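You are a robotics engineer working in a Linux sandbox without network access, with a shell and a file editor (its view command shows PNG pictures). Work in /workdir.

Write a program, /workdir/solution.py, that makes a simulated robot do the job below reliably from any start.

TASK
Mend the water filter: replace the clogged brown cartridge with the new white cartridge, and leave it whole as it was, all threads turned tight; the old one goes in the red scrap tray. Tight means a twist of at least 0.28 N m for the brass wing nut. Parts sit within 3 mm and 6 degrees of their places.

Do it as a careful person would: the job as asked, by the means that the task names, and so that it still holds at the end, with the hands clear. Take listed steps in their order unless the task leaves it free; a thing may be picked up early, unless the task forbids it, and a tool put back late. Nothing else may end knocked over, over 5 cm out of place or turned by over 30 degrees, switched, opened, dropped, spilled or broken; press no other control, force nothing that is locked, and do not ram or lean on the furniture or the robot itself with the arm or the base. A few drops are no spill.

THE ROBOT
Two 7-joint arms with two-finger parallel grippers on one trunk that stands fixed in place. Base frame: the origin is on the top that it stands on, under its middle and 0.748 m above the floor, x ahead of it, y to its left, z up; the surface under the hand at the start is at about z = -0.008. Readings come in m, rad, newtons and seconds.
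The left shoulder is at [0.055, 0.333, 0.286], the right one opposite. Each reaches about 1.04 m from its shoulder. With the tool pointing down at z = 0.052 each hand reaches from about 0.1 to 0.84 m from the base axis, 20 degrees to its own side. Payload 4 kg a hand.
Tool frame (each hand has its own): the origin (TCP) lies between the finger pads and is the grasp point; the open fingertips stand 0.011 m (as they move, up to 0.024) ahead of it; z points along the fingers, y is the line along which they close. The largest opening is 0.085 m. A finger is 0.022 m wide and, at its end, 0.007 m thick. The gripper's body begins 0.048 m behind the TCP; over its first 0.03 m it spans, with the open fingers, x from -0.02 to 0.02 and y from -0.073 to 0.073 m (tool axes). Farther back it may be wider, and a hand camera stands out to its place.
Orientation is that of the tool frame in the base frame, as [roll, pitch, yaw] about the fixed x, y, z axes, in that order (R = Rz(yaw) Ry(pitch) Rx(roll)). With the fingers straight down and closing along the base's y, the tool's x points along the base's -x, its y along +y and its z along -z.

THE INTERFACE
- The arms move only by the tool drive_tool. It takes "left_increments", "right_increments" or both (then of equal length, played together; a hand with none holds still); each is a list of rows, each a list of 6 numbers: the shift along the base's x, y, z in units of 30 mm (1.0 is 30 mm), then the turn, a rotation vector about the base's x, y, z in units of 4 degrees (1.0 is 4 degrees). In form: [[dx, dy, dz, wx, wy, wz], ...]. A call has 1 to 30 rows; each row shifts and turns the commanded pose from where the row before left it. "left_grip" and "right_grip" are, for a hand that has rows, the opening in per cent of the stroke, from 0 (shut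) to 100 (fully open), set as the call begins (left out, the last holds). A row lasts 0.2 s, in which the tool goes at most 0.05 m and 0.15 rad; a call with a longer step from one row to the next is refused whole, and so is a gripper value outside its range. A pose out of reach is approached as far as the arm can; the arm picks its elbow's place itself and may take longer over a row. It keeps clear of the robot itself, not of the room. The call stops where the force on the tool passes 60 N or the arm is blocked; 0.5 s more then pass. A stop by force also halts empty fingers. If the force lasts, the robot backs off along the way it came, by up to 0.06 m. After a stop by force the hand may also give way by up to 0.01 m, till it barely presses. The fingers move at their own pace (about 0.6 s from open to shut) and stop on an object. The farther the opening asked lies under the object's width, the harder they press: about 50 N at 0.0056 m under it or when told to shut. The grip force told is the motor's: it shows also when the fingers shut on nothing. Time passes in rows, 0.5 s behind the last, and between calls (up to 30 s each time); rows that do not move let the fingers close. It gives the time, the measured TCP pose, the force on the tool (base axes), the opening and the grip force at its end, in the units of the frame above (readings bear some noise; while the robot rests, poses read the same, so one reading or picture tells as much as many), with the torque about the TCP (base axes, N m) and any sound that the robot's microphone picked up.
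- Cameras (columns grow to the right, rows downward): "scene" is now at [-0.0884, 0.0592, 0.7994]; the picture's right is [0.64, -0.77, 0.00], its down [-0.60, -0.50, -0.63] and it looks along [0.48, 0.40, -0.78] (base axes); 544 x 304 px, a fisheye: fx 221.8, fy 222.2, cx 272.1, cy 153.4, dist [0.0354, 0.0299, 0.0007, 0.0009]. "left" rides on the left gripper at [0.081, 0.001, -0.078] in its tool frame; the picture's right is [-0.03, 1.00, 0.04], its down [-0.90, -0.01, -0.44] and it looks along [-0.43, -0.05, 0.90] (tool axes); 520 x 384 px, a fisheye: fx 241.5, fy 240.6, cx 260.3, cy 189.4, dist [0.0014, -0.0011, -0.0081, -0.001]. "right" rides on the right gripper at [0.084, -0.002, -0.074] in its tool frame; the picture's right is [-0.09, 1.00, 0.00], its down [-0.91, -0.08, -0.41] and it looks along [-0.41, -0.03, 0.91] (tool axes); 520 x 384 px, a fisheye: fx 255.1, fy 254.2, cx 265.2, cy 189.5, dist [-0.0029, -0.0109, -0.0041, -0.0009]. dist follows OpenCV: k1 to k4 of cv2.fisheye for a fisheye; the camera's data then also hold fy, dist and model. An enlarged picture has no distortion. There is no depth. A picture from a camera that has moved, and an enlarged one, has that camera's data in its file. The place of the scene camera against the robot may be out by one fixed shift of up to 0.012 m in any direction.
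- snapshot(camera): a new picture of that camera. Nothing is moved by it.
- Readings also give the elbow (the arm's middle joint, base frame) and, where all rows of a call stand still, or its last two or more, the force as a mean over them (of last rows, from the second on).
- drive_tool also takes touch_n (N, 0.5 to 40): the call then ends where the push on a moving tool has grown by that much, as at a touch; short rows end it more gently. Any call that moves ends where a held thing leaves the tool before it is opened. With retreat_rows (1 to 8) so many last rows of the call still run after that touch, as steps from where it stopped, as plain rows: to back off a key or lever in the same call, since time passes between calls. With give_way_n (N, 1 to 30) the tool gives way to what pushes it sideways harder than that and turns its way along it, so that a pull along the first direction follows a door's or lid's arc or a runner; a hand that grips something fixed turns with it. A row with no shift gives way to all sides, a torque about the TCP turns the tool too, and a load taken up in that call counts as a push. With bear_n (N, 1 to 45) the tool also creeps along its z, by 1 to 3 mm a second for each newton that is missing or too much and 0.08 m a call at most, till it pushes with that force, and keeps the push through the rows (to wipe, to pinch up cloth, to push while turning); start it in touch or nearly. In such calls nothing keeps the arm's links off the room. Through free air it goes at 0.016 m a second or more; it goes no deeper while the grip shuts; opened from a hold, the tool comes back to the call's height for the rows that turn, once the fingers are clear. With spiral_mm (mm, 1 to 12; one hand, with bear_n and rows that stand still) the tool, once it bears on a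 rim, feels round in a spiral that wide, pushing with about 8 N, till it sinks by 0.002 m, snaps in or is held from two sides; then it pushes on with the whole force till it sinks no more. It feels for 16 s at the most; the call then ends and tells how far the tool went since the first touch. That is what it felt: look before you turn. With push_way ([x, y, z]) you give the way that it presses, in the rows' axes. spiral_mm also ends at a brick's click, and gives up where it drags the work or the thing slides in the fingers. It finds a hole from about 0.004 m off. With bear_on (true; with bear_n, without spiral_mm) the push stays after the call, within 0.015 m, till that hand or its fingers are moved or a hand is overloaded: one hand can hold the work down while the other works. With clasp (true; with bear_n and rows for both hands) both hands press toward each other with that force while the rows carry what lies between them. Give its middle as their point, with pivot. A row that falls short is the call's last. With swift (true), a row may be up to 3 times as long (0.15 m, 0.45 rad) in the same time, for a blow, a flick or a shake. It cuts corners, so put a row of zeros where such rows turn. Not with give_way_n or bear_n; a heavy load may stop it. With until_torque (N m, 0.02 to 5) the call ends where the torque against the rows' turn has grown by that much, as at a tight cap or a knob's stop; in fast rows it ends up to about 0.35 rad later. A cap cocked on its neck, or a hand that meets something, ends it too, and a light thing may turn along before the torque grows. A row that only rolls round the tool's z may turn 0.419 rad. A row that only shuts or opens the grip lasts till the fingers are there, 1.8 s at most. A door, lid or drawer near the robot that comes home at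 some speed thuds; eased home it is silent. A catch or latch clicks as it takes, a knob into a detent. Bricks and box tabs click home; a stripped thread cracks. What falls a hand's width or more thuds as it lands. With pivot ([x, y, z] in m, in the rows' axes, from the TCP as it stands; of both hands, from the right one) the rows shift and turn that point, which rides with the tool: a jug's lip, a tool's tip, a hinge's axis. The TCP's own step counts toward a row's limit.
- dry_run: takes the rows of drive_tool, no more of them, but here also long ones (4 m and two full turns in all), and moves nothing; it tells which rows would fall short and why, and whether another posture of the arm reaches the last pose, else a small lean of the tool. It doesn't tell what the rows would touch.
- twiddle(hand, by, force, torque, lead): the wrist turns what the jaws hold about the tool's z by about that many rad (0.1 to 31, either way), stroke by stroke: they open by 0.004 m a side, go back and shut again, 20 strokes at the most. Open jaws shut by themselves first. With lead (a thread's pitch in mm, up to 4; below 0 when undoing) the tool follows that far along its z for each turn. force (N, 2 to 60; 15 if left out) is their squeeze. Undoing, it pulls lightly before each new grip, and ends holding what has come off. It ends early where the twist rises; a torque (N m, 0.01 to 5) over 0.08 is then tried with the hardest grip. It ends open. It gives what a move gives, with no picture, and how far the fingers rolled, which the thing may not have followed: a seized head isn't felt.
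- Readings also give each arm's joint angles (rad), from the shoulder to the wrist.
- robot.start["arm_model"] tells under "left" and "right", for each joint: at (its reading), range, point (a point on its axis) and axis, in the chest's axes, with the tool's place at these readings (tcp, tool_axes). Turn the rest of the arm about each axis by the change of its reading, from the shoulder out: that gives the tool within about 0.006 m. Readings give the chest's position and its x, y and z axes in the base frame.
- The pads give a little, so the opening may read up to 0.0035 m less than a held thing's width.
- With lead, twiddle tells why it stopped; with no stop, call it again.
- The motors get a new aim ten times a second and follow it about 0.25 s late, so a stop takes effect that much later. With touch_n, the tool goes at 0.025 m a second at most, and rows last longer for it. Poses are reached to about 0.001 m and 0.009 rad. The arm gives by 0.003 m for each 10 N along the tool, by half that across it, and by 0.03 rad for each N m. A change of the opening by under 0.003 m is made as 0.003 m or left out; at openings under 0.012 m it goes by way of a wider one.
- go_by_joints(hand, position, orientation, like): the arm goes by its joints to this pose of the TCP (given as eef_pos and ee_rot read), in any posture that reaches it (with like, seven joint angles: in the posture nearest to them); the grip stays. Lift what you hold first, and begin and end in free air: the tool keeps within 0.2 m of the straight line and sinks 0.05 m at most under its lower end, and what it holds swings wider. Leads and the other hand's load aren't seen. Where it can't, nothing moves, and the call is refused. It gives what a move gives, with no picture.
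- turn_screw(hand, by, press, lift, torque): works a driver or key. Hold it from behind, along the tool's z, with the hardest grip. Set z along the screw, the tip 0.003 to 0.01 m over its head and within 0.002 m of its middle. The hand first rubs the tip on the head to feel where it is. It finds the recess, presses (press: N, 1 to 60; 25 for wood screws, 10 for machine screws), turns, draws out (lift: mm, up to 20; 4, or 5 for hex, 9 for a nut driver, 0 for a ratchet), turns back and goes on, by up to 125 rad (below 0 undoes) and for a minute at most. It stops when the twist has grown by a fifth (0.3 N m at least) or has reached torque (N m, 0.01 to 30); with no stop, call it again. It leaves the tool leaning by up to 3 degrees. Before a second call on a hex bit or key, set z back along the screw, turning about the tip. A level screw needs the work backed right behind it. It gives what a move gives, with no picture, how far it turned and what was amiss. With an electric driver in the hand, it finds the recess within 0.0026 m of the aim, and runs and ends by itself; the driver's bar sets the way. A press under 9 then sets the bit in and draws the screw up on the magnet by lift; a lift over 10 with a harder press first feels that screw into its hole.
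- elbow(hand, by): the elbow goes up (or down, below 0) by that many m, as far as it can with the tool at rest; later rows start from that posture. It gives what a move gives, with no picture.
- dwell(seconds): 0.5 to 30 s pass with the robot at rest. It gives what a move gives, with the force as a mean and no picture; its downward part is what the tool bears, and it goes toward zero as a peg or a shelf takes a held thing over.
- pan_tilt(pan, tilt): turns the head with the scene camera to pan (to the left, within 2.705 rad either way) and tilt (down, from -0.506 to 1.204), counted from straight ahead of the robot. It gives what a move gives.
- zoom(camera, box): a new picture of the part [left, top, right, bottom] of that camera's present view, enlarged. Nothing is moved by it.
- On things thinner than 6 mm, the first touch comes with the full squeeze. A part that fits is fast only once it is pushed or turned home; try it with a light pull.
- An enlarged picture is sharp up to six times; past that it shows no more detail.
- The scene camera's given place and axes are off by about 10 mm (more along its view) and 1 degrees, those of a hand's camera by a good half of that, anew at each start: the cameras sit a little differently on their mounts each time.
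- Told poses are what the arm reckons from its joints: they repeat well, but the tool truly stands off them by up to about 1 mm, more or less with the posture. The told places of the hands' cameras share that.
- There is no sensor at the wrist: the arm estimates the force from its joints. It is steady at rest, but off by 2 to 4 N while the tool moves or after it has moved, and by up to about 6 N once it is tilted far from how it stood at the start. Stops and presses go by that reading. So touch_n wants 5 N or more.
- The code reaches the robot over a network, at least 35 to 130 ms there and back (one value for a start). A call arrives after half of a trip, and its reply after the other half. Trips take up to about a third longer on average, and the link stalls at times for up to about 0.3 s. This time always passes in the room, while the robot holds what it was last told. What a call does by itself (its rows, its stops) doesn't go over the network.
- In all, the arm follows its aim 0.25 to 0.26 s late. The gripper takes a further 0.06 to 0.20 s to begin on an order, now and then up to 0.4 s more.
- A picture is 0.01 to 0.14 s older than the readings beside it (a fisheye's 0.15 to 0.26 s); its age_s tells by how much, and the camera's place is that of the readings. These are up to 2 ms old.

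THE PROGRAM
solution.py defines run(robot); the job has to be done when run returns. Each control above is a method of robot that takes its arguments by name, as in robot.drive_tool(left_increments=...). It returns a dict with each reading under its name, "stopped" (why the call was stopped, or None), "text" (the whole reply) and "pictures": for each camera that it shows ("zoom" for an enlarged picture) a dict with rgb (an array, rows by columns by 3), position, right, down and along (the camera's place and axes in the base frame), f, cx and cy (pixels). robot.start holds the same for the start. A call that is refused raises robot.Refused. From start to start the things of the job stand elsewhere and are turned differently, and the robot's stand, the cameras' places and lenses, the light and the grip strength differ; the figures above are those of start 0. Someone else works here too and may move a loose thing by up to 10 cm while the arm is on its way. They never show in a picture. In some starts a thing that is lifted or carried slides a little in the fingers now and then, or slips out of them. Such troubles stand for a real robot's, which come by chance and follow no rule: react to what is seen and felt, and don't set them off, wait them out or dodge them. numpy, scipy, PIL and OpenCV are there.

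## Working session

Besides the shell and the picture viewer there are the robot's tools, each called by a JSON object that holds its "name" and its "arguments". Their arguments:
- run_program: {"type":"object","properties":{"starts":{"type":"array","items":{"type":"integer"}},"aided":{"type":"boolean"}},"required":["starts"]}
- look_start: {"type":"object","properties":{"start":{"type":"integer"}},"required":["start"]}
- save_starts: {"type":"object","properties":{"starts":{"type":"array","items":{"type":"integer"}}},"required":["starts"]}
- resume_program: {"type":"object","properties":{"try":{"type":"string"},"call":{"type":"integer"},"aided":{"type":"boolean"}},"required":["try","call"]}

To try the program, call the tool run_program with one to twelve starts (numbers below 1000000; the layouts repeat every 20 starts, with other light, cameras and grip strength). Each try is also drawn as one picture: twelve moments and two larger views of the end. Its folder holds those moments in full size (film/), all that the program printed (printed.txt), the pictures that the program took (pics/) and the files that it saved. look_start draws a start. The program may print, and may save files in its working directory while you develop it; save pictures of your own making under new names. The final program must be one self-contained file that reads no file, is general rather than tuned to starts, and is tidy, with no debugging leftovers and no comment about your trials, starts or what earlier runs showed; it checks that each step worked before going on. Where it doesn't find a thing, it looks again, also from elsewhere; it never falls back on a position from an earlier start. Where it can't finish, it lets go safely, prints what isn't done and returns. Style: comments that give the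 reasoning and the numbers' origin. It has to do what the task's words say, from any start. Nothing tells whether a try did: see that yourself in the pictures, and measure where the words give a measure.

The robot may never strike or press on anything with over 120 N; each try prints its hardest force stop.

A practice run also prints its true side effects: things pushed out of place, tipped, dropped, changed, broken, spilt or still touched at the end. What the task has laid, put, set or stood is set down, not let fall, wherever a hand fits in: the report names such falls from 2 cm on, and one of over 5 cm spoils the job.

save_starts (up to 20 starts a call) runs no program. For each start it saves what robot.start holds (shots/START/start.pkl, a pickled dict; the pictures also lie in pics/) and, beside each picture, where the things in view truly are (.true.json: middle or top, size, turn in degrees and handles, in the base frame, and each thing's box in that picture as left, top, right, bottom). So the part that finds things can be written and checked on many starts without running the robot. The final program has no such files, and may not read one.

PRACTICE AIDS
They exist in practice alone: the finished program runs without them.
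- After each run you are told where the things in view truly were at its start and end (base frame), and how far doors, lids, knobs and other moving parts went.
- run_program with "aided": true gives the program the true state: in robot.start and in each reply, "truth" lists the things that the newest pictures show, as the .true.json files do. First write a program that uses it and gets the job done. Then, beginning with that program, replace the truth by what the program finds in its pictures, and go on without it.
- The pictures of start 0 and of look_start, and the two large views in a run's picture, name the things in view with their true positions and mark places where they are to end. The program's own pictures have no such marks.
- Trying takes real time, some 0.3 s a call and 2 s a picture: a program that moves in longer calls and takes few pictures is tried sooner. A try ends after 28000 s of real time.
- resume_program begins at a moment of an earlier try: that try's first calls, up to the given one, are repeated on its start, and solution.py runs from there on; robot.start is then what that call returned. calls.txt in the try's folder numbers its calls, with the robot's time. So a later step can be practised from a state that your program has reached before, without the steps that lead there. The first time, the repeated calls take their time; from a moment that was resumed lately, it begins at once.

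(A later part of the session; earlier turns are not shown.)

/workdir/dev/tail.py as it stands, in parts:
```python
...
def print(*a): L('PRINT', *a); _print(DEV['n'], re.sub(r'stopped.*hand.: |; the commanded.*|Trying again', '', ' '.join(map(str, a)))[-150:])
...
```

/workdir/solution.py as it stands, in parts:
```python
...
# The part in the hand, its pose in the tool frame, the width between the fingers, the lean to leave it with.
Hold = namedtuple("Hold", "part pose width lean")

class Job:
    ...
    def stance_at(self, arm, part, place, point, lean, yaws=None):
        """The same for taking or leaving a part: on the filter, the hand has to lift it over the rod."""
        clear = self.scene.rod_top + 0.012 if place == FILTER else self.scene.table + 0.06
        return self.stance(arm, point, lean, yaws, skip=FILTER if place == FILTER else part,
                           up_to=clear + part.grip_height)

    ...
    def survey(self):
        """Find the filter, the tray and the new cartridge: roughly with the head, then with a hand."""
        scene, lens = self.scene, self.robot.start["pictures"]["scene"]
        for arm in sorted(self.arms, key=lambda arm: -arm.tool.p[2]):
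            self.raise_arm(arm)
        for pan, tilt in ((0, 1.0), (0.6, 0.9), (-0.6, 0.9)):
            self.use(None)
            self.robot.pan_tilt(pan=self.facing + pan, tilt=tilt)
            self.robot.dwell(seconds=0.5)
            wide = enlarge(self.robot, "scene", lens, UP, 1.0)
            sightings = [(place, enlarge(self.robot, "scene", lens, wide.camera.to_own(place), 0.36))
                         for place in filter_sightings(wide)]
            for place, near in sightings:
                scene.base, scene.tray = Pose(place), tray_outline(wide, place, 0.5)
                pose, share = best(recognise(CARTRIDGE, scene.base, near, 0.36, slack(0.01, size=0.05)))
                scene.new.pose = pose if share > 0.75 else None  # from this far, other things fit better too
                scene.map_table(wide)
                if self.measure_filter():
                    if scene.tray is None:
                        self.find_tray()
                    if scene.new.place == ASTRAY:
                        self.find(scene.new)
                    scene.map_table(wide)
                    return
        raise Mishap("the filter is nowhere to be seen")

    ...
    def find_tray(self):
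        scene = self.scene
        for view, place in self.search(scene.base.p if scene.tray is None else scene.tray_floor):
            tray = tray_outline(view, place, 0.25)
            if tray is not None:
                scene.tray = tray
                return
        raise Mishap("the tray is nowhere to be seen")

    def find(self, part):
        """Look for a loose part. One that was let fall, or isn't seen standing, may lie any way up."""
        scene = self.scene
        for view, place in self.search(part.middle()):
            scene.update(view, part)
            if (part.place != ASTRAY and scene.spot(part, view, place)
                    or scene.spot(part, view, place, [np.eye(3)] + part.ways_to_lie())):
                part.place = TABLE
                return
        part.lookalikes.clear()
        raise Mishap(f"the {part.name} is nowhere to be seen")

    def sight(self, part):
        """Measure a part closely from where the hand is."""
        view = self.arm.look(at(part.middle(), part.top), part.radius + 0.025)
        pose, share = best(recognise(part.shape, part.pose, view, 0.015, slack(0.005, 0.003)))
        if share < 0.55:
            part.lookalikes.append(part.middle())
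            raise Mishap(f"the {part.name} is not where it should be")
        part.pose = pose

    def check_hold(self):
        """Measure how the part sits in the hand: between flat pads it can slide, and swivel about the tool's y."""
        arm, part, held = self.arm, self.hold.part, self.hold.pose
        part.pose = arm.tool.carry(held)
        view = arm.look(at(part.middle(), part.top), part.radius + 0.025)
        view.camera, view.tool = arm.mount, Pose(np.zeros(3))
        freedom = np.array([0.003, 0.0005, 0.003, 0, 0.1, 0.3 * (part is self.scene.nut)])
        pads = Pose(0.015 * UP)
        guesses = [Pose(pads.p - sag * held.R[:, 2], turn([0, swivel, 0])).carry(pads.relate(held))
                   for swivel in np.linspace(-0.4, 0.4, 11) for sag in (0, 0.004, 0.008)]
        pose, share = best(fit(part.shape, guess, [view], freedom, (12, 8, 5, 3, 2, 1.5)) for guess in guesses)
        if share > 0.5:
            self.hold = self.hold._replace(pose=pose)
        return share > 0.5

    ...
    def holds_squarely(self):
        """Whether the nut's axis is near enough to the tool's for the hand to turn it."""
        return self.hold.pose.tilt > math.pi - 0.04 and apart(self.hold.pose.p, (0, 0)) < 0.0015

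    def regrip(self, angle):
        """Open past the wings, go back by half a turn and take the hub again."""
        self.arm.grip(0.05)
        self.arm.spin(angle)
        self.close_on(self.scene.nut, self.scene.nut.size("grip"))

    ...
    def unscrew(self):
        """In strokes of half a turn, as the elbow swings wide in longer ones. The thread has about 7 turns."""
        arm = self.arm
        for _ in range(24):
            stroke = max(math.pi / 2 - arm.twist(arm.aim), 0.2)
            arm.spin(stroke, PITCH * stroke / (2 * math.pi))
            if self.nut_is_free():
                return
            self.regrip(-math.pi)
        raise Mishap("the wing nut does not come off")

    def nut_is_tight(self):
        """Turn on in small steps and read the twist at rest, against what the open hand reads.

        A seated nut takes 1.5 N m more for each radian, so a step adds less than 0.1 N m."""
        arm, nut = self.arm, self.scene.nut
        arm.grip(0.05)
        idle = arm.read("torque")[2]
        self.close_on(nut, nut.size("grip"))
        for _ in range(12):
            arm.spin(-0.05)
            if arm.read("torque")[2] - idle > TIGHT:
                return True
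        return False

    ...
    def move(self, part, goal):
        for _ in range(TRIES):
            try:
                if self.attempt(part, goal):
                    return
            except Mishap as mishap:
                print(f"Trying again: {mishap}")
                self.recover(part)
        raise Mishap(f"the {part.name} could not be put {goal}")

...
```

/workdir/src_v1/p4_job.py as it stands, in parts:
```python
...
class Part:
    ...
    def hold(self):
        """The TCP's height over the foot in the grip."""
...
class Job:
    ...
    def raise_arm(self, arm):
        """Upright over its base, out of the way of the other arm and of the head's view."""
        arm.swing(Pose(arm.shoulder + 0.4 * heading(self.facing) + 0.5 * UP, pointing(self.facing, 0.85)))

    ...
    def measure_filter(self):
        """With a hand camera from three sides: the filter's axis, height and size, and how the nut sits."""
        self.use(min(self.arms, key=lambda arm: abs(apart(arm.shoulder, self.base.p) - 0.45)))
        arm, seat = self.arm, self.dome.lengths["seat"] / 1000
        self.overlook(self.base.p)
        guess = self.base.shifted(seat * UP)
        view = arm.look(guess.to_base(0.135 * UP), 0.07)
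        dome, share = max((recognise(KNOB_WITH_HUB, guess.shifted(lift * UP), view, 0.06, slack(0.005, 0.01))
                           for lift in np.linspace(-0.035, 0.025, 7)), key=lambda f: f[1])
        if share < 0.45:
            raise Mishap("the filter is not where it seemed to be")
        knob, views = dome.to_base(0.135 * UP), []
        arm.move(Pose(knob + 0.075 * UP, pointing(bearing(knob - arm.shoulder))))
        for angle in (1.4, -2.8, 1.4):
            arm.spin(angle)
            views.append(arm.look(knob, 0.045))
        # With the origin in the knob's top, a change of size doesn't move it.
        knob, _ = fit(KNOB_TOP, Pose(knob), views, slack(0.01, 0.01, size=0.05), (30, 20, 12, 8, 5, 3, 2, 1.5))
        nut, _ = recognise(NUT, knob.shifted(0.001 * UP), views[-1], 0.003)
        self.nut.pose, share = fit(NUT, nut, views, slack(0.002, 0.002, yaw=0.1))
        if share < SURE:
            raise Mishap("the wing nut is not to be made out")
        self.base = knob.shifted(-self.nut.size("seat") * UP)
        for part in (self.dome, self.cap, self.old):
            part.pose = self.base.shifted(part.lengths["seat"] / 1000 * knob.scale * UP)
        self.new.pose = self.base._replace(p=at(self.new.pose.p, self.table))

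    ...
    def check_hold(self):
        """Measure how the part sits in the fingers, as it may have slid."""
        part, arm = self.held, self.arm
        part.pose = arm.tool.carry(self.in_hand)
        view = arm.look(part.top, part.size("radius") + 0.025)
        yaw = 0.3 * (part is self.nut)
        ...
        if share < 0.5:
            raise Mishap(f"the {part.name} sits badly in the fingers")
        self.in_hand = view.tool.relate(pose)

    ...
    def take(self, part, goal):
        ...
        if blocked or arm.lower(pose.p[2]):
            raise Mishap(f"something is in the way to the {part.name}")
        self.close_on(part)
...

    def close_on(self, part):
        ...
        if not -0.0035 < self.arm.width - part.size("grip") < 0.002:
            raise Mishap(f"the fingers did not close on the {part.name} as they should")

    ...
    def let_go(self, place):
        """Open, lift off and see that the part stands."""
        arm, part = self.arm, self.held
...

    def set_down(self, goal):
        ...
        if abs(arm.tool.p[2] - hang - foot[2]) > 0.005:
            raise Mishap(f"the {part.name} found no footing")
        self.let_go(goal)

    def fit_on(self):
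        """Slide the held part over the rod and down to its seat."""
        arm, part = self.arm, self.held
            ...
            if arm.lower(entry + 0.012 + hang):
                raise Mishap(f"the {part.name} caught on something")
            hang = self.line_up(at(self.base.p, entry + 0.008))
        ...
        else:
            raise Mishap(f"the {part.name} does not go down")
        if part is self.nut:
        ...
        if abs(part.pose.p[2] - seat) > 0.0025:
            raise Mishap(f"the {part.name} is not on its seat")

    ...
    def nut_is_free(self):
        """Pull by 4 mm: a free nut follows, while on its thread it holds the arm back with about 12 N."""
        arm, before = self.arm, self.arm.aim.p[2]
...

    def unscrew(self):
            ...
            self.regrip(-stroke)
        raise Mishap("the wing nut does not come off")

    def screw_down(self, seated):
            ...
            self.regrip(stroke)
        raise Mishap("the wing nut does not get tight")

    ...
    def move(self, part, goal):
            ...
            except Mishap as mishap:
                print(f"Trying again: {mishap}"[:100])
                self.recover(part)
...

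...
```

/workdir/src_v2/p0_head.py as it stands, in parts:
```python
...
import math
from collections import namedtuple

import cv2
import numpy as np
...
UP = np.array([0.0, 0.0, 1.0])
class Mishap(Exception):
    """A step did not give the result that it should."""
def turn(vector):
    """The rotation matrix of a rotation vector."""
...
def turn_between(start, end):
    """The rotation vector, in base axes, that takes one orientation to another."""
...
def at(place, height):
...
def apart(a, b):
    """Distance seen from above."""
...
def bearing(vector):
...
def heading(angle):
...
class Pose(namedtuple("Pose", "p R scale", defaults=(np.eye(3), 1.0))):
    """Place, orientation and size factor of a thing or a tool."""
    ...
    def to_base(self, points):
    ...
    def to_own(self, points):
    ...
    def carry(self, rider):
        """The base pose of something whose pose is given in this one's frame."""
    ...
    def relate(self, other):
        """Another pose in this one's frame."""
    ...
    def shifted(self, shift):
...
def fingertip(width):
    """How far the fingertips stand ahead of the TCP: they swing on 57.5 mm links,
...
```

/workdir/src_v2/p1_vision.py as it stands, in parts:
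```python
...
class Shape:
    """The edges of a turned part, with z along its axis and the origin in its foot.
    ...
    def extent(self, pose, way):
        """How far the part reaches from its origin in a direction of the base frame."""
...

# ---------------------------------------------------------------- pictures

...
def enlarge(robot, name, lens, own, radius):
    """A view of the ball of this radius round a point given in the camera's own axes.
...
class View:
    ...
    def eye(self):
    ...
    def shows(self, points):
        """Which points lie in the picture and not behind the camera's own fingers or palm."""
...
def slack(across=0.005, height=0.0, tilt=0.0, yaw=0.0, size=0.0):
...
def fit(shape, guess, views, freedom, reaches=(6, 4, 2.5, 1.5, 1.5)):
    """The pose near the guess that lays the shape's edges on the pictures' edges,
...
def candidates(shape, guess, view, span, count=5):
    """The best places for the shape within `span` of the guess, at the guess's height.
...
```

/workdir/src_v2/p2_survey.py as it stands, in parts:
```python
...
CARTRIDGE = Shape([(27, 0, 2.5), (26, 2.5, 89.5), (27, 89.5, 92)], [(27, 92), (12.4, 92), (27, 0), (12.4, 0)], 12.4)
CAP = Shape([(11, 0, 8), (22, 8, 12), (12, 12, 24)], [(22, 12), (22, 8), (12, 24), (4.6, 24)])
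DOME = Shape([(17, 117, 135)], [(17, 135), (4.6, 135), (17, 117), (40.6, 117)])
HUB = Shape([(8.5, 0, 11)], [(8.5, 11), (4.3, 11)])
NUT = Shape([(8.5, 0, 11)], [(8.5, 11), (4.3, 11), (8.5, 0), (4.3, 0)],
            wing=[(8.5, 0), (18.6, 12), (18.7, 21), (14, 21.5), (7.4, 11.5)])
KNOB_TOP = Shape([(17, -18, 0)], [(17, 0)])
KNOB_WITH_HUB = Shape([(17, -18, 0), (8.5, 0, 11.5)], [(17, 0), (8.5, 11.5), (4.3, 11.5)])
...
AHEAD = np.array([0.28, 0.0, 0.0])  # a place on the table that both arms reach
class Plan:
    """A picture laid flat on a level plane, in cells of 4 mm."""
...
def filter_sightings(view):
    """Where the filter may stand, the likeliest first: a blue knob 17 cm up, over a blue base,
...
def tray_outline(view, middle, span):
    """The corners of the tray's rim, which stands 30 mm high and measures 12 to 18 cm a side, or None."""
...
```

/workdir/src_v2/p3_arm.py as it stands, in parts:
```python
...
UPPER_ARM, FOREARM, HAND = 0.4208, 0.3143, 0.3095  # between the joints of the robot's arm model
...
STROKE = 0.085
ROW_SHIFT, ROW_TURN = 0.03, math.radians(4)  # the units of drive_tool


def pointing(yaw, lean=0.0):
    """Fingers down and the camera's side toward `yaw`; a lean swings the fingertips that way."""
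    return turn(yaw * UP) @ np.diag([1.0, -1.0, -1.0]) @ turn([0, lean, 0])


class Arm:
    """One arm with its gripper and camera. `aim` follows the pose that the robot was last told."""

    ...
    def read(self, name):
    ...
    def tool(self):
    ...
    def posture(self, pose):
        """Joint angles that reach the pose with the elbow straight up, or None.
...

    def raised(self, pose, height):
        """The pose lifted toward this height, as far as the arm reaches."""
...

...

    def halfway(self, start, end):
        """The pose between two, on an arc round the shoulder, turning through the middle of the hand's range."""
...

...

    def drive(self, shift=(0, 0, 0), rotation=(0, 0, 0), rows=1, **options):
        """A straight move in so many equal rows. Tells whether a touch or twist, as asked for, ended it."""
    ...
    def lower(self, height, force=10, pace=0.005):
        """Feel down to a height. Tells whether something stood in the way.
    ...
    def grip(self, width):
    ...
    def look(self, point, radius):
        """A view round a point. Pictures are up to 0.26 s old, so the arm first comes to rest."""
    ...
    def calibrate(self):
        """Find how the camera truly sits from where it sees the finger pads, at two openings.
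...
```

```bash
cd /workdir && python - <<'E'
import re
def sub(f,a,b):
    s=open(f).read(); assert s.count(a)==1,(f,a,s.count(a)); open(f,'w').write(s.replace(a,b))
sub('src/p2_survey.py','DOME = Shape([(17, 117, 135)], [(17, 135), (4.6, 135), (17, 117), (40.6, 117)])',
 'DOME = Shape([(40.3, 0, 117), (17, 117, 135)], [(17, 135), (4.6, 135), (17, 117), (40.6, 117), (40.3, 0)])')
f='src/p3_arm.py'
s=open(f).read()
a=s.index('    def halfway(self'); b=s.index('    def drive(self')
s=s[:a]+'''    def placed(self, joints):
        """The tool's pose at these joint angles."""
        place, axes = self.shoulder, np.eye(3)
        rolls = self.sense * np.array(joints[0::2]) * [1, -1, -1, -1]
        for roll, bend, length in zip(rolls, joints[1::2], (UPPER_ARM, FOREARM, HAND)):
            axes = axes @ turn(roll * UP) @ turn([0, bend, 0])
            place = place + length * axes[:, 2]
        return Pose(place, axes @ turn(rolls[3] * UP) * [-1, -1, 1])

    def way_to(self, pose):
        """The poses that the tool passes when all joints go evenly to their posture for this one."""
        return [self.placed(joints) for joints in np.linspace(self.read("joint angles"), self.posture(pose), 31)]

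    def swing(self, pose, splits=2):
        """A long move, by the joints: that also undoes the drift of the elbow in straight moves.
        Tells whether the robot had a way there.

        A move that would sag by over 1 cm, or is refused, is halved at a pose that is high enough."""
        way = self.way_to(pose)
        level = min(way[0].p[2], pose.p[2])
        halfway = self.raised(way[len(way) // 2], level)
        if not (splits and self.posture(halfway)):
            return self.go_by_joints(pose)
        if min(passed.p[2] for passed in way) > level - 0.01 and self.go_by_joints(pose):
            return True
        return self.swing(halfway, splits - 1) and self.swing(pose, splits - 1)

    def go_by_joints(self, pose):
        try:
            self.reading = self.robot.go_by_joints(
                hand=self.side, position=pose.p.tolist(), like=[float(angle) for angle in self.posture(pose)],
                orientation=Rotation.from_matrix(pose.R).as_euler("xyz").tolist())
        except self.robot.Refused:
            return False
        self.aim, self.resting = pose, False
        if self.reading["stopped"]:
            self.aim = self.tool
            raise Mishap(self.reading["stopped"])
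        return True

'''+s[b:]
s=s.replace('''class Arm:
    """One arm''','''def lean_of(vertical):
    """The lean at which this direction of the tool's frame points up."""
    return math.atan2(vertical[0], -vertical[2])


class Arm:
    """One arm''')
s=s.replace('''ROW_SHIFT, ROW_TURN = 0.03, math.radians(4)  # the units of drive_tool
''','''ROW_SHIFT, ROW_TURN = 0.03, math.radians(4)  # the units of drive_tool
LEANS = -0.65, 1.25  # with the fingertips at the table, the camera or the wrist then passes it by 1 cm

# Balls round the open fingers, the palm, the wrist and the camera: x, y, z, radius in the tool frame.
HAND_BALLS = np.array(
    [(0, side * y, z, radius) for side in (1, -1)
     for y, z, radius in ((0.045, 0.005, 0.013), (0.052, -0.025, 0.02), (0.05, -0.065, 0.026))]
    + [(0, 0, -back, 0.044) for back in (0.115, 0.17, 0.22, 0.27, 0.31)] + [(0.082, 0, -0.09, 0.032)])
''')
s=s.replace('''    def raised(self, pose, height):''','''    def balls(self, pose):
        """The room that the hand and the forearm take up at a pose: middles and radii."""
        swivel, lift = self.posture(pose)[:2]
        elbow = self.shoulder + UPPER_ARM * (math.sin(lift) * heading(self.sense * swivel) + math.cos(lift) * UP)
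        forearm = np.linspace(elbow, pose.to_base([0, 0, -HAND]), 3, endpoint=False)
        return np.vstack([pose.to_base(HAND_BALLS[:, :3]), forearm]), np.r_[HAND_BALLS[:, 3], [0.05] * 3]

    def raised(self, pose, height):''')
open(f,'w').write(s)
E
cat > src/p4_scene.py <<'E'


# ---------------------------------------------------------------- what stands where

FILTER, TABLE, TRAY, IN_HAND, ASTRAY = "on the filter", "on the table", "in the tray", "in the hand", "astray"
ROD_TOP = 0.193  # above the table, at size 1
WALL_TOP = 0.28  # the leaflet's ridge at its highest; all unknown things are taken to be as high
LOW = 0.045  # the tray's rim and the filter's pipes are lower, and only the fingers get down to them
SURE = 0.6  # share of a part's edges that must be found in a wide view; on other things they reach about 0.5
LIKELY = 0.5  # the same where the part is expected, or has to agree with two views


class Part:
    """A loose part. Lengths are given in mm at size 1, heights from its foot.

    grip: the width where it is held; floor: what the fingertips must stay above;
    seat: its foot above the table when fitted; entry: where the rod's tip has to find its hole;
    waist, girth: height and width of the place to hold it by when it has fallen over;
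    leans: the hand's leans that suit it, the best first;
    falls: the ways it can lie, as tilt and turn about its own axis, in degrees;
    rocks_back: a tilt at which its middle is still well inside the edge that it then stands on."""

    def __init__(self, name, shape, place, leans, falls, rocks_back, **lengths):
        self.name, self.shape, self.place, self.pose = name, shape, place, None
        self.leans, self.falls, self.rocks_back, self.lengths = leans, falls, rocks_back, lengths

    def size(self, name):
        return self.lengths[name] / 1000 * self.pose.scale

    def middle(self, pose=None):
        return (pose or self.pose).to_base(self.lengths["height"] / 2000 * UP)

    @property
    def top(self):
        return self.pose.p[2] + self.shape.extent(self.pose, UP)

    def bottom(self, pose=None):
        return (pose or self.pose).p[2] - self.shape.extent(pose or self.pose, -UP)

    @property
    def radius(self):
        """Round its middle, seen from above."""
        return math.hypot(self.size("radius"), self.size("height") / 2 * math.sin(self.pose.tilt))

    @property
    def fallen(self):
        return self.pose.tilt > 0.5

    @property
    def grip_height(self):
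        """The TCP's height over the foot when it is held upright."""
        return self.size("floor") + 0.002 + fingertip(self.size("grip"))

    def resting(self, place, orientation):
        """Its pose when it rests that way with its middle over a place."""
        pose = self.pose._replace(p=np.zeros(3), R=orientation)
        return pose.shifted(place + at(-self.middle(pose), -self.bottom(pose)))

    def ways_to_rest(self):
        """Upright, and lying in orientations 20 degrees apart, which is as far as a fit finds its way."""
        return [turn(yaw * UP) @ turn([tilt, 0, 0]) @ turn(spin * UP)
                for tilt, spin in np.radians([(0, 0), *self.falls])
                for yaw in np.radians(range(0, 360, 20) if 0 < tilt < math.pi else [0])]

    def standing_lean(self, axis):
        """The lean at which a hand leaves it standing if its axis lies this way in the tool's frame, or None."""
        lean = float(np.clip(lean_of(axis), *LEANS))
        return lean if pointing(0, lean)[2] @ axis > math.cos(self.rocks_back) else None


def best(findings):
    """Of pairs of a pose and the share of its edges that were found."""
    return max(findings, key=lambda finding: finding[1], default=(None, 0.0))


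def ranked(findings, least=0.0):
    return [pose for pose, share in sorted(findings, key=lambda finding: -finding[1]) if share > least]


def recognise(shape, guess, view, span, freedom=slack(0.005, 0.002), count=5):
    """Fits of a shape at the likeliest places near the guess, each with the share of its edges found."""
    # A standing nut is found by its hub, and its wings are then tried all round.
    by_hub = shape is NUT and guess.tilt < 0.5
    turnable = slack(0, yaw=0.15 * (shape is NUT or math.sin(guess.tilt) > 0.5))
    findings = []
    for pose in candidates(HUB if by_hub else shape, guess, view, span, count):
        if by_hub:
            pose, _ = fit(HUB, pose, [view], freedom, (3, 2))
            pose, _ = best(fit(NUT, pose._replace(R=pose.R @ turn(yaw * UP)), [view], turnable, (3,))
                           for yaw in np.radians(range(-90, 90, 10)))
        findings.append(fit(shape, pose, [view], freedom + turnable, (4, 2.5, 1.5, 1.5)))
    return findings


class Scene:
    """What is known of the parts, the filter's base, the tray and the room between them."""

    def __init__(self, shoulders):
        # The rod stands 56 mm out of a cartridge and the palm is 48 mm behind the TCP,
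        # so a hand has to lean for a good hold on one.
        cartridge = dict(leans=(0.6, 0.8), falls=[(90, 0)], rocks_back=0.2,
                         height=92, radius=27, grip=54, floor=55, seat=45, entry=0, waist=65, girth=54)
        self.old = Part("old cartridge", CARTRIDGE, FILTER, **cartridge)
        self.new = Part("new cartridge", CARTRIDGE, TABLE, **cartridge)
        self.cap = Part("cap", CAP, FILTER, leans=(0, 0.35), falls=[(130, 0), (180, 0)], rocks_back=1.26,
                        height=24, radius=22, grip=24, floor=12, seat=129, entry=0, waist=10, girth=44)
        self.dome = Part("dome", DOME, FILTER, leans=(0, 0.3), falls=[(90, 0)], rocks_back=0.2,
                         height=135, radius=41, grip=34, floor=117, seat=45, entry=113, waist=130, girth=34)
        self.nut = Part("wing nut", NUT, FILTER, leans=(0,), falls=[(90, 20), (90, -20), (123, 0)], rocks_back=0.5,
                        height=22, radius=19, grip=16.5, floor=0, seat=180, entry=0, waist=16, girth=37)
        self.parts = [self.nut, self.dome, self.cap, self.old, self.new]
        self.shoulders = shoulders
        self.base = None  # the filter's axis at the table's height, with its size factor
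        self.tray = None  # corners of its rim
        self.bare = self.walls = None  # places on the table that are free; borders of what else stands there

    @property
    def table(self):
        return self.base.p[2]

    @property
    def rod_top(self):
        return self.table + ROD_TOP * self.base.scale

    @property
    def tray_floor(self):
        return at(self.tray.mean(axis=0), self.table + 0.004)

    def seat(self, part):
        return self.base._replace(p=self.base.to_base(part.lengths["seat"] / 1000 * UP))

    def in_tray(self, part):
        outline = self.tray[:, :2].astype(np.float32)
        return cv2.pointPolygonTest(outline, part.middle()[:2].tolist(), True) > 0.015

    def map_table(self, view):
        """From the head's view: whatever is neither table nor a known thing counts as a wall."""
        plan = Plan(view, AHEAD, 0.75)
        bare = plan.bare()
        self.bare = plan.places[::4, ::4][bare[::4, ::4]]
        self.bare = self.bare[self.bare[:, 0] > 0.12]  # nearer in, a hand would meet the head's mast
        known = [(self.base.p, 0.11, 0.04), (self.base.p, 0.07, 0.2), (np.zeros(3), 0.1, 0.0)]
        known += [(shoulder, 0.1, 0.4) for shoulder in self.shoulders]
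        if self.tray is not None:
            known.append((self.tray_floor, 0.125, 0.0))
        if self.new.pose:
            known.append((self.new.pose.p, 0.05, 0.1))
        for place, radius, top in known:
            for height in np.linspace(0, top, 8):
                bare |= apart(plan.places + (view.eye - plan.places) * height / view.eye[2], place) < radius
        other = cv2.morphologyEx((~bare).astype(np.uint8), cv2.MORPH_OPEN, np.ones((9, 9)))
        border = np.vstack([c[::4, 0] for c in cv2.findContours(other, cv2.RETR_LIST, cv2.CHAIN_APPROX_NONE)[0]])
        self.walls = plan.places[border[:, 1], border[:, 0]]

    def posts(self, arm, skip=None):
        """All that this arm must keep clear of, as upright cylinders: x, y, radius, top.

        `skip` is the part that it goes for, or FILTER for all that is on the rod."""
        # The filter's plate with its pipes, its bowl, the head's mast, the arm's own base and the other arm.
        posts = [(self.base.p, 0.085, 0.04), (self.base.p, 0.05, 0.06), ((-0.01, 0.0), 0.06, 1.0)]
        posts += [(shoulder, 0.05, 0.35 if shoulder is arm.shoulder else 1.0) for shoulder in self.shoulders]
        posts += [(place, 0.005, WALL_TOP) for place in self.walls]
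        if skip != FILTER:
            posts.append((self.base.p, 0.005, self.rod_top))
        posts += [(part.middle(), part.radius, part.top) for part in self.parts
                  if part.pose and part is not skip and part.place not in (IN_HAND, ASTRAY, skip)]
        if self.tray is not None:
            posts += [(a + share * (b - a), 0.02, 0.035) for a, b in zip(self.tray, np.roll(self.tray, 1, axis=0))
                      for share in (0, 0.25, 0.5, 0.75)]
        return np.array([(*place[:2], radius, top) for place, radius, top in posts])

    def room(self, places, arm, skip=None):
        """How far places on the table are from everything else; low things may come 4 cm nearer."""
        posts = self.posts(arm, skip)
        room = (apart(places[..., None, :], posts) - posts[:, 2] + 0.04 * (posts[:, 3] < LOW)).min(axis=-1)
        return room * (apart(places, self.tray_floor) > 0.12)

    def parking_spots(self, arm):
        """A few bare places near the filter, in easy reach, with 12 cm for the open hand all round.
        Each comes with the length by which it falls short of that."""
        awkward = np.maximum(np.abs(apart(self.bare, arm.shoulder) - 0.46) - 0.09, 0)
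        flaws = np.maximum(0.12 - self.room(self.bare, arm), 0) + awkward + 0.1 * apart(self.bare, self.base.p)
        for _ in range(5):
            spot = self.bare[np.argmin(flaws)]
            yield at(spot, self.table), flaws.min()
            flaws[apart(self.bare, spot) < 0.05] = 1.0

    def lookouts(self, first):
        """Places to look at in a search: the given one, then more and more of the table round it."""
        places = self.bare[apart(self.bare, first) < 0.45]
        place = first
        while True:
            yield at(place, self.table)
            places = places[apart(places, place) > 0.14]
            if not len(places):
                return
            place = places[np.argmin(apart(places, first))]

    def sightings(self, part, view, place, orientations, least):
        """Poses within 13 cm of a place at which the part seems to rest, the likeliest first."""
        taken = [self.base.p] + [other.middle() for other in self.parts
                                 if other.shape is part.shape and other is not part]
        findings = [finding for orientation in orientations
                    for finding in recognise(part.shape, part.resting(place, orientation), view, 0.13)]
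        for pose in ranked(findings, least):
            if view.shows(part.middle(pose)) and apart(taken, part.middle(pose)).min() > 0.045:
                taken.append(part.middle(pose))
                yield part.resting(at(part.middle(pose), place[2]), pose.R)

    def spot(self, part, view):
        """Look for a standing part round its last place. Tells whether it is there, and notes where."""
        pose = next(self.sightings(part, view, at(part.middle(), self.table), [np.eye(3)], SURE), None)
        part.pose = pose or part.pose
        return pose is not None

    def update(self, view, skip=None):
        """Someone may have moved things by up to 10 cm: look for all that should be in this view.
        Tells whether any has moved."""
        shown = {part: part.pose.p for part in self.parts
                 if part.place == TABLE and part is not skip and apart(part.pose.p, view.eye) < 0.3}
        return any([self.spot(part, view) and apart(part.pose.p, before) > 0.015 for part, before in shown.items()])
E
cat > src/p5_job.py <<'E'


# ---------------------------------------------------------------- the job

PITCH = 0.00125  # of the M8 rod
THREAD_START = 0.005  # under the rod's tip, which is plain
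TIGHT = 0.6  # N m: the 0.28 asked for, and twice the 0.15 that a reading may be off
# The hub grips best 22.5 degrees off the wings. With the hand that far ahead in
# the way that it turns, the wings bear on the fingers as soon as the hub slips.
LEAD = math.pi / 8
PLAY = 0.034  # the open fingers stand this much wider than the part, out of the camera's way
TRIES = 12  # for each step

Stance = namedtuple("Stance", "cost arm pose")
# The part in the hand, its pose in the tool frame and the width between the fingers.
Hold = namedtuple("Hold", "part pose width")


class Job:
    def __init__(self, robot):
        self.robot = robot
        self.arms = [Arm(robot, side) for side in ("left", "right")]
        self.arm = None  # the one at work; the other waits, raised
        self.hold = None
        self.tried = []  # the stances for a grasp that have failed in this step
        self.facing = bearing(sum(arm.tool.p for arm in self.arms))  # the hands start over the work
        self.scene = scene = Scene([arm.shoulder for arm in self.arms])
        self.steps = [(scene.nut, TABLE), (scene.dome, TABLE), (scene.cap, TABLE), (scene.old, TRAY),
                      (scene.new, FILTER), (scene.cap, FILTER), (scene.dome, FILTER), (scene.nut, FILTER)]

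    # ------------------------------------------------------------ getting about

    def rate(self, arm, poses, extra=0.0, skip=None, up_to=0.0):
        """Stances for the poses that have room and that the arm reaches, also straight up to a height."""
        posts, stances = self.scene.posts(arm, skip), []
        for pose in poses:
            low, high = arm.posture(pose), arm.posture(pose._replace(p=at(pose.p, max(up_to, pose.p[2]))))
            if not (low and high):
                continue
            middles, radii = arm.balls(pose)
            gaps = (np.hypot(np.maximum(apart(middles[:, None], posts) - posts[:, 2], 0),
                             np.maximum(middles[:, 2:] - posts[:, 3], 0)) - radii[:, None]).min(axis=0)
            squeeze = max(0.008 - gaps[posts[:, 3] > LOW].min(), 0)
            # First of all, tall things are to be missed by 8 mm. Next comes room, up to 35 mm,
            # and last a wrist and an elbow near the middle of their ranges.
            cost = (1000 * squeeze + 150 * max(0.035 - gaps.min(), 0)
                    + 0.3 * abs(low[6]) + 0.5 * abs(low[4]) + 2 * max(0.5 - low[5], 0) + 2 * max(0.9 - high[3], 0))
            cost += 6 * sum(arm is failed.arm and apart(pose.p, failed.pose.p) < 0.03
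                            and np.linalg.norm(turn_between(pose.R, failed.pose.R)) < 0.4 for failed in self.tried)
            if squeeze < 0.025:
                stances.append(Stance(cost + extra, arm, pose))
        return stances

    def stances_at(self, arm, part, place, poses, extra=0.0):
        """The same for taking or leaving a part: on the filter, the hand has to lift it over the rod."""
        clear = self.scene.rod_top + 0.012 if place == FILTER else self.scene.table + 0.06
        return self.rate(arm, poses, extra, FILTER if place == FILTER else part, clear + part.grip_height)

    def height_over(self, top):
        """The TCP's height at which the fingers, or what they hold, pass 3 cm over something."""
        return top + 0.03 + (self.hold.part.grip_height if self.hold else 0.045)

    def rise(self, top):
        high = self.arm.raised(self.arm.aim, self.height_over(top))
        if high.p[2] > self.arm.aim.p[2] + 0.002:
            self.arm.move(high)

    def travel(self, stances):
        """Up, and over everything to a place above the best stance that the robot finds a way to.
        Returns that stance, or None."""
        scene = self.scene
        for stance in sorted(stances, key=lambda stance: stance.cost):
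            arm = self.use(stance.arm)
            over_wall = any(apart(scene.walls, pose.p).min() < 0.05 for pose in arm.way_to(stance.pose))
            top = WALL_TOP if over_wall else scene.rod_top
            self.rise(top)
            if arm.swing(arm.raised(stance.pose, self.height_over(top))):
                if not (arm.calibrated or self.hold):
                    arm.calibrate()
                return stance
        return None

    def raise_arm(self, arm):
        """Upright over its base, out of the way of the other arm and of the head's view."""
        if not arm.swing(Pose(arm.shoulder + 0.4 * heading(self.facing) + 0.5 * UP, pointing(self.facing, 0.85))):
            raise Mishap(f"the {arm.side} arm finds no way up")

    def use(self, arm):
        if self.arm and arm is not self.arm:
            self.rise(self.scene.rod_top)
            self.raise_arm(self.arm)
        self.arm = arm
        return arm

    # ------------------------------------------------------------ looking

    def hover(self, place):
        """Bring a hand camera over a place, 28 cm up. Tells whether one gets there.

        The hand stays short of the place, by more if it leans or is full, so as not to hide it."""
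        stances = []
        for arm in [self.arm] if self.hold else self.arms:
            for lean in [max(self.leaving_lean(), 0)] if self.hold else [0, 0.5]:
                short = (0.09 if self.hold else 0.04) + 0.13 * lean
                poses = [pose.shifted(-short * heading(pose.yaw))
                         for pose in arm.all_round(at(place, self.scene.table + 0.28), lean)]
                stances += self.rate(arm, poses, 4 * (arm is not self.arm) + 4 * lean)
        return self.travel(stances) is not None

    def overlook(self, place):
        return self.arm.look(at(place, self.scene.table + 0.03), 0.17)

    def search(self, place):
        """Wide views of a place and then of the table round it, each with the place that it shows."""
        for lookout in self.scene.lookouts(place):
            if self.hover(lookout):
                yield self.overlook(lookout), lookout

    def survey(self):
        """Find the filter, the tray and the new cartridge: roughly with the head, then with a hand."""
        scene, lens = self.scene, self.robot.start["pictures"]["scene"]
        for arm in sorted(self.arms, key=lambda arm: -arm.tool.p[2]):
            self.raise_arm(arm)
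        for pan, tilt in ((0, 1.0), (0.6, 0.9), (-0.6, 0.9)):
            self.use(None)
            self.robot.pan_tilt(pan=self.facing + pan, tilt=tilt)
            self.robot.dwell(seconds=0.5)
            wide = enlarge(self.robot, "scene", lens, UP, 1.0)
            sightings = [(place, enlarge(self.robot, "scene", lens, wide.camera.to_own(place), 0.36))
                         for place in filter_sightings(wide)]
            for place, near in sightings:
                scene.base, scene.tray = Pose(place), tray_outline(wide, place, 0.5)
                pose, share = best(recognise(CARTRIDGE, scene.base, near, 0.36, slack(0.01, size=0.05)))
                scene.new.pose = pose if share > 0.75 else None  # from this far, other things fit better too
                scene.map_table(wide)
                if self.measure_filter():
                    if scene.tray is None:
                        self.find_tray()
                    if scene.new.place == ASTRAY:
                        self.hunt(scene.new)
                    scene.map_table(wide)
                    return
        raise Mishap("the filter is nowhere to be seen")

    def measure_filter(self):
        """With a hand camera from three sides: the filter's axis, height and size, and how the nut sits.
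        Tells whether it is there."""
        scene = self.scene
        if not self.hover(scene.base.p):
            return False
        # A smaller filter is also a lower one; that settles how far off it is in a single view.
        arm, guesses = self.arm, [Pose(at(scene.base.p, 0.18 * size - 0.006), scale=size)
                                  for size in np.linspace(0.88, 1.12, 7)]
        view = arm.look(guesses[3].p, 0.07)
        knob, share = best(finding for guess in guesses for finding in
                           recognise(KNOB_WITH_HUB, guess, view, 0.06, slack(0.005, 0.002, size=0.02)))
        above = Pose(knob.p + 0.075 * UP, pointing(bearing(knob.p - arm.shoulder)))
        if share < 0.45 or not arm.posture(above) or not arm.swing(above):
            return False
        views = []
        for angle in (1.4, -2.8, 1.4):
            arm.spin(angle)
            views.append(arm.look(knob.p, 0.045))
        guesses = [Pose(view.eye + stretch * (knob.p - view.eye), scale=stretch * knob.scale)
                   for stretch in np.linspace(0.92, 1.08, 9)]
        knob, _ = best(fit(KNOB_WITH_HUB, guess, views, slack(0.01, 0.01, size=0.05), (20, 12, 8, 5, 3, 2))
                       for guess in guesses)
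        knob, _ = fit(KNOB_TOP, knob, views, slack(0.01, 0.01, size=0.05))  # the nut may sit short of tight
        nut, _ = best(recognise(NUT, knob.shifted(0.001 * UP), views[-1], 0.003))
        nut, share = fit(NUT, nut, views, slack(0.002, 0.002, yaw=0.1))
        if share < 0.45:
            return False
        scene.nut.pose = nut
        scene.base = knob.shifted(-scene.nut.size("seat") * UP)
        for part in (scene.dome, scene.cap, scene.old):
            part.pose = scene.seat(part)
        scene.new.place = TABLE if scene.new.pose else ASTRAY
        scene.new.pose = scene.base._replace(p=at((scene.new.pose or scene.base).p, scene.table))
        return True

    def find_tray(self):
        scene = self.scene
        for view, place in self.search(scene.base.p if scene.tray is None else scene.tray_floor):
            tray = tray_outline(view, place, 0.25)
            if tray is not None:
                scene.tray = tray
                return
        raise Mishap("the tray is nowhere to be seen")

    def find(self, part):
        """Look for a part that is neither in the hand nor known to be on the filter."""
        if part.place == TABLE and self.hover(part.middle()):
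            view = self.overlook(part.middle())
            self.scene.update(view, part)
            if self.scene.spot(part, view):
                return
        self.hunt(part)

    def hunt(self, part):
        """Look for a part that has gone astray: on the rod if it was last over it, then all over the table."""
        scene, last, part.place = self.scene, part.middle(), ASTRAY
        if apart(last, scene.base.p) < 0.02 and self.inspect(part, [scene.seat(part)]):
            return
        for view, place in self.search(last):
            scene.update(view)
            for pose in islice(scene.sightings(part, view, place, part.ways_to_rest(), LIKELY), 3):
                foot = at(part.middle(pose), scene.table)
                if self.inspect(part, [part.resting(foot, way) for way in [pose.R, *part.ways_to_rest()]]):
                    return
        raise Mishap(f"the {part.name} is nowhere to be seen")

    def inspect(self, part, guesses):
        """Measure a part that may rest any way and on anything. Tells whether it is there.

        One view leaves its height and tilt in doubt, so two are taken, from the side away from the filter."""
        scene, middle, views = self.scene, part.middle(guesses[0]), []
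        for side in (1, -1):
            if self.hover(middle + 0.09 * heading(bearing(middle - scene.base.p) + side)):
                views.append(self.arm.look(middle, part.size("height") / 2 + 0.04))
        if not views:
            return False
        likely = ranked(finding for guess in guesses
                        for finding in recognise(part.shape, guess, views[0], 0.02, count=2))
        rays = [(pose, views[0].eye - part.middle(pose)) for pose in likely[:8]]
        pose, share = best(fit(part.shape, pose.shifted(ray * lift / ray[2]), views,
                               slack(0.005, 0.005, 0.15, 0.15), (12, 8, 5, 3, 2, 1.5))
                           for pose, ray in rays for lift in (0, 0.007, 0.014, 0.021))
        if share < LIKELY or part.bottom(pose) < scene.table - 0.006:
            return False
        part.pose = pose
        part.place = FILTER if apart(part.middle(), scene.base.p) < 0.015 and not part.fallen else TABLE
        return True

    def sight(self, part):
        """Measure a part closely from where the hand is."""
        view = self.arm.look(at(part.middle(), part.top), part.radius + 0.025)
        freedom = slack(0.005, 0.003, 0.05 * (part.pose.tilt > 0.001))
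        pose, share = best(recognise(part.shape, part.pose, view, 0.015, freedom))
        if share < LIKELY:
            raise Mishap(f"the {part.name} is not where it should be")
        part.pose = pose

    def check_hold(self):
        """Measure how the part sits in the hand: between flat pads it can slide, and swivel about the tool's y."""
        arm, (part, held, _) = self.arm, self.hold
        part.pose = arm.tool.carry(held)
        view = arm.look(at(part.middle(), part.top), part.radius + 0.025)
        view.camera, view.tool = arm.mount, Pose(np.zeros(3))
        freedom = np.array([0.003, 0.0005, 0.003, 0, 0.1, 0.3 * (part is self.scene.nut)])
        pads = Pose(0.015 * UP)
        guesses = [Pose(pads.p - sag * held.R[:, 2], turn([0, swivel, 0])).carry(pads.relate(held))
                   for swivel in np.linspace(-0.4, 0.4, 11) for sag in (0, 0.004, 0.008)]
        pose, share = best(fit(part.shape, guess, [view], freedom, (12, 8, 5, 3, 2, 1.5)) for guess in guesses)
        if share > LIKELY:
            self.hold = self.hold._replace(pose=pose)
        return share > LIKELY

    # ------------------------------------------------------------ taking

    def grasp(self, part, stances, width):
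        """Come down over the part, correct the stance by a close look, close the fingers on it and lift it."""
        stance = self.travel(stances)
        if stance is None:
            raise Mishap(f"no hand gets to the {part.name}")
        self.tried.append(stance)
        arm, before = self.arm, part.pose
        arm.grip(width + PLAY)
        if arm.lower(part.top + 0.035):
            raise Mishap(f"something is in the way to the {part.name}")
        self.sight(part)
        pose = Pose(part.pose.to_base(before.to_own(stance.pose.p)),
                    turn(turn_between(before.R, part.pose.R) * UP) @ stance.pose.R)
        arm.move(pose._replace(p=at(pose.p, arm.aim.p[2])))
        arm.grip(width + 0.014)
        if arm.lower(pose.p[2] + 0.012 * part.fallen):
            raise Mishap(f"something is in the way to the {part.name}")
        # A thin part that lies needs the fingertips right down, so they feel for the table.
        if part.fallen and arm.lower(pose.p[2], 6, 0.002):
            arm.move(arm.aim.shifted(0.0015 * UP))
        self.close_on(part, width)
        self.tried.pop()
        self.hold = Hold(part, squared(arm.aim.relate(part.pose)), arm.width)
        if part is self.scene.nut and part.place == FILTER:
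            self.unscrew()
        part.place = IN_HAND
        arm.move(arm.aim.shifted(0.03 * UP), 0.005)

    def close_on(self, part, width):
        """The pads give by up to 3.5 mm; a part that lies may also turn its narrow side to them."""
        self.arm.grip(0)
        if not (0.002 if part.fallen else width - 0.0035) < self.arm.width < width + 0.003:
            raise Mishap(f"the fingers did not close on the {part.name} as they should")

    def standing_stances(self, part, goal):
        """For picking up a standing part with an arm and a lean that suit both its place and its goal."""
        scene, stances = self.scene, []
        point = part.pose.p + part.grip_height * part.pose.R[:, 2]
        for arm in self.arms:
            for rank, lean in enumerate(part.leans):
                poses, extra = arm.all_round(point, lean), 2 * rank + (arm is not self.arm)
                if part is scene.nut:
                    wings = part.pose.yaw + (LEAD if part.place == FILTER else -LEAD)
                    poses = [Pose(point, pointing(yaw)) for yaw in (wings, wings + math.pi)]
                if goal != TABLE:
                    foot = scene.seat(part).p if goal == FILTER else scene.tray_floor
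                    there = self.stances_at(arm, part, goal, arm.all_round(foot + part.grip_height * UP, lean))
                    extra += min((stance.cost for stance in there), default=100)
                stances += self.stances_at(arm, part, part.place, poses, extra)
        return stances

    def rescuing_stances(self, part):
        """For picking up a part that has fallen over or into a corner, by its waist.

        The hand leans one way for that, so that the part stands when it leans the other way.
        Without room to lean the part is only carried to a free place; a small one may then be taken askew."""
        readings = [part.pose]
        if part.shape is CARTRIDGE:  # its ends are alike
            readings.append(Pose(2 * part.middle() - part.pose.p, part.pose.R * [1, -1, -1], part.pose.scale))
        # The waist is held 8 mm from the fingertips, which keeps them off the table when the part stands.
        back = Pose((0.008 - fingertip(part.size("girth"))) * UP)
        turns = np.linspace(0, 2 * math.pi, 12 if part.size("height") < 0.03 else 2, endpoint=False)
        stances = []
        for reading, askew, lean in product(readings, turns, np.linspace(*LEANS, 13)):
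            waist, axis = reading.to_base(part.lengths["waist"] / 1000 * UP), reading.R[:, 2]
            pose = Pose(waist, pointing(bearing(axis) + askew, lean)).carry(back)
            then = part.standing_lean(axis @ pose.R)
            # Leans near the middle of their range are safest; a part left lying has to be taken once more.
            extra = 8 + abs(lean) if then is None else (lean - 0.3) ** 2 + (lean_of(axis @ pose.R) - 0.3) ** 2
            extra += 14 * abs(axis @ pose.R[:, 1]) ** 0.5
            for arm in self.arms:
                stances += self.stances_at(arm, part, TABLE, [pose], extra + (arm is not self.arm))
        return stances

    # ------------------------------------------------------------ leaving

    def leaving_lean(self):
        """The lean at which the held part will stand; if there is none, it is left as it hangs."""
        lean = self.hold.part.standing_lean(self.hold.pose.R[:, 2])
        return lean_of(self.arm.aim.R[2]) if lean is None else lean

    def bring(self, place, spots):
        """Carry the part to above one of these spots for its foot, each given with its flaw. Returns that spot."""
        arm, part, stances = self.arm, self.hold.part, []
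        for foot, flaw in spots:
            poses = arm.all_round(foot + part.grip_height * UP, self.leaving_lean())
            stances += self.stances_at(arm, part, place, poses, 100 * flaw)
        stance = self.travel(stances)
        if stance is None:
            raise Mishap(f"the {arm.side} arm finds no way to put the {part.name} {place}")
        return stance.pose.p - part.grip_height * UP

    def line_up(self, place):
        """Hold the part as it is to be left, with its lowest point at this place.
        Returns the TCP's height above that point."""
        arm, (part, held, _) = self.arm, self.hold
        orientation = pointing(arm.aim.yaw, self.leaving_lean())
        arm.move(Pose(part.resting(place, orientation @ held.R).p - orientation @ held.p, orientation), 0.01)
        return arm.aim.p[2] - place[2]

    def let_go(self, place):
        """Open, lift off and see that the part stands."""
        arm, (part, held, width) = self.arm, self.hold
        part.pose, part.place, self.hold = arm.tool.carry(held), place, None
        if part.fallen:
            part.place = ASTRAY
        else:
            part.pose = part.resting(at(part.middle(), part.bottom()), turn(part.pose.yaw * UP))
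        arm.grip(width + PLAY)
        arm.move(arm.aim._replace(p=at(arm.aim.p, part.top + 0.035)), 0.01)
        if part.place != ASTRAY:
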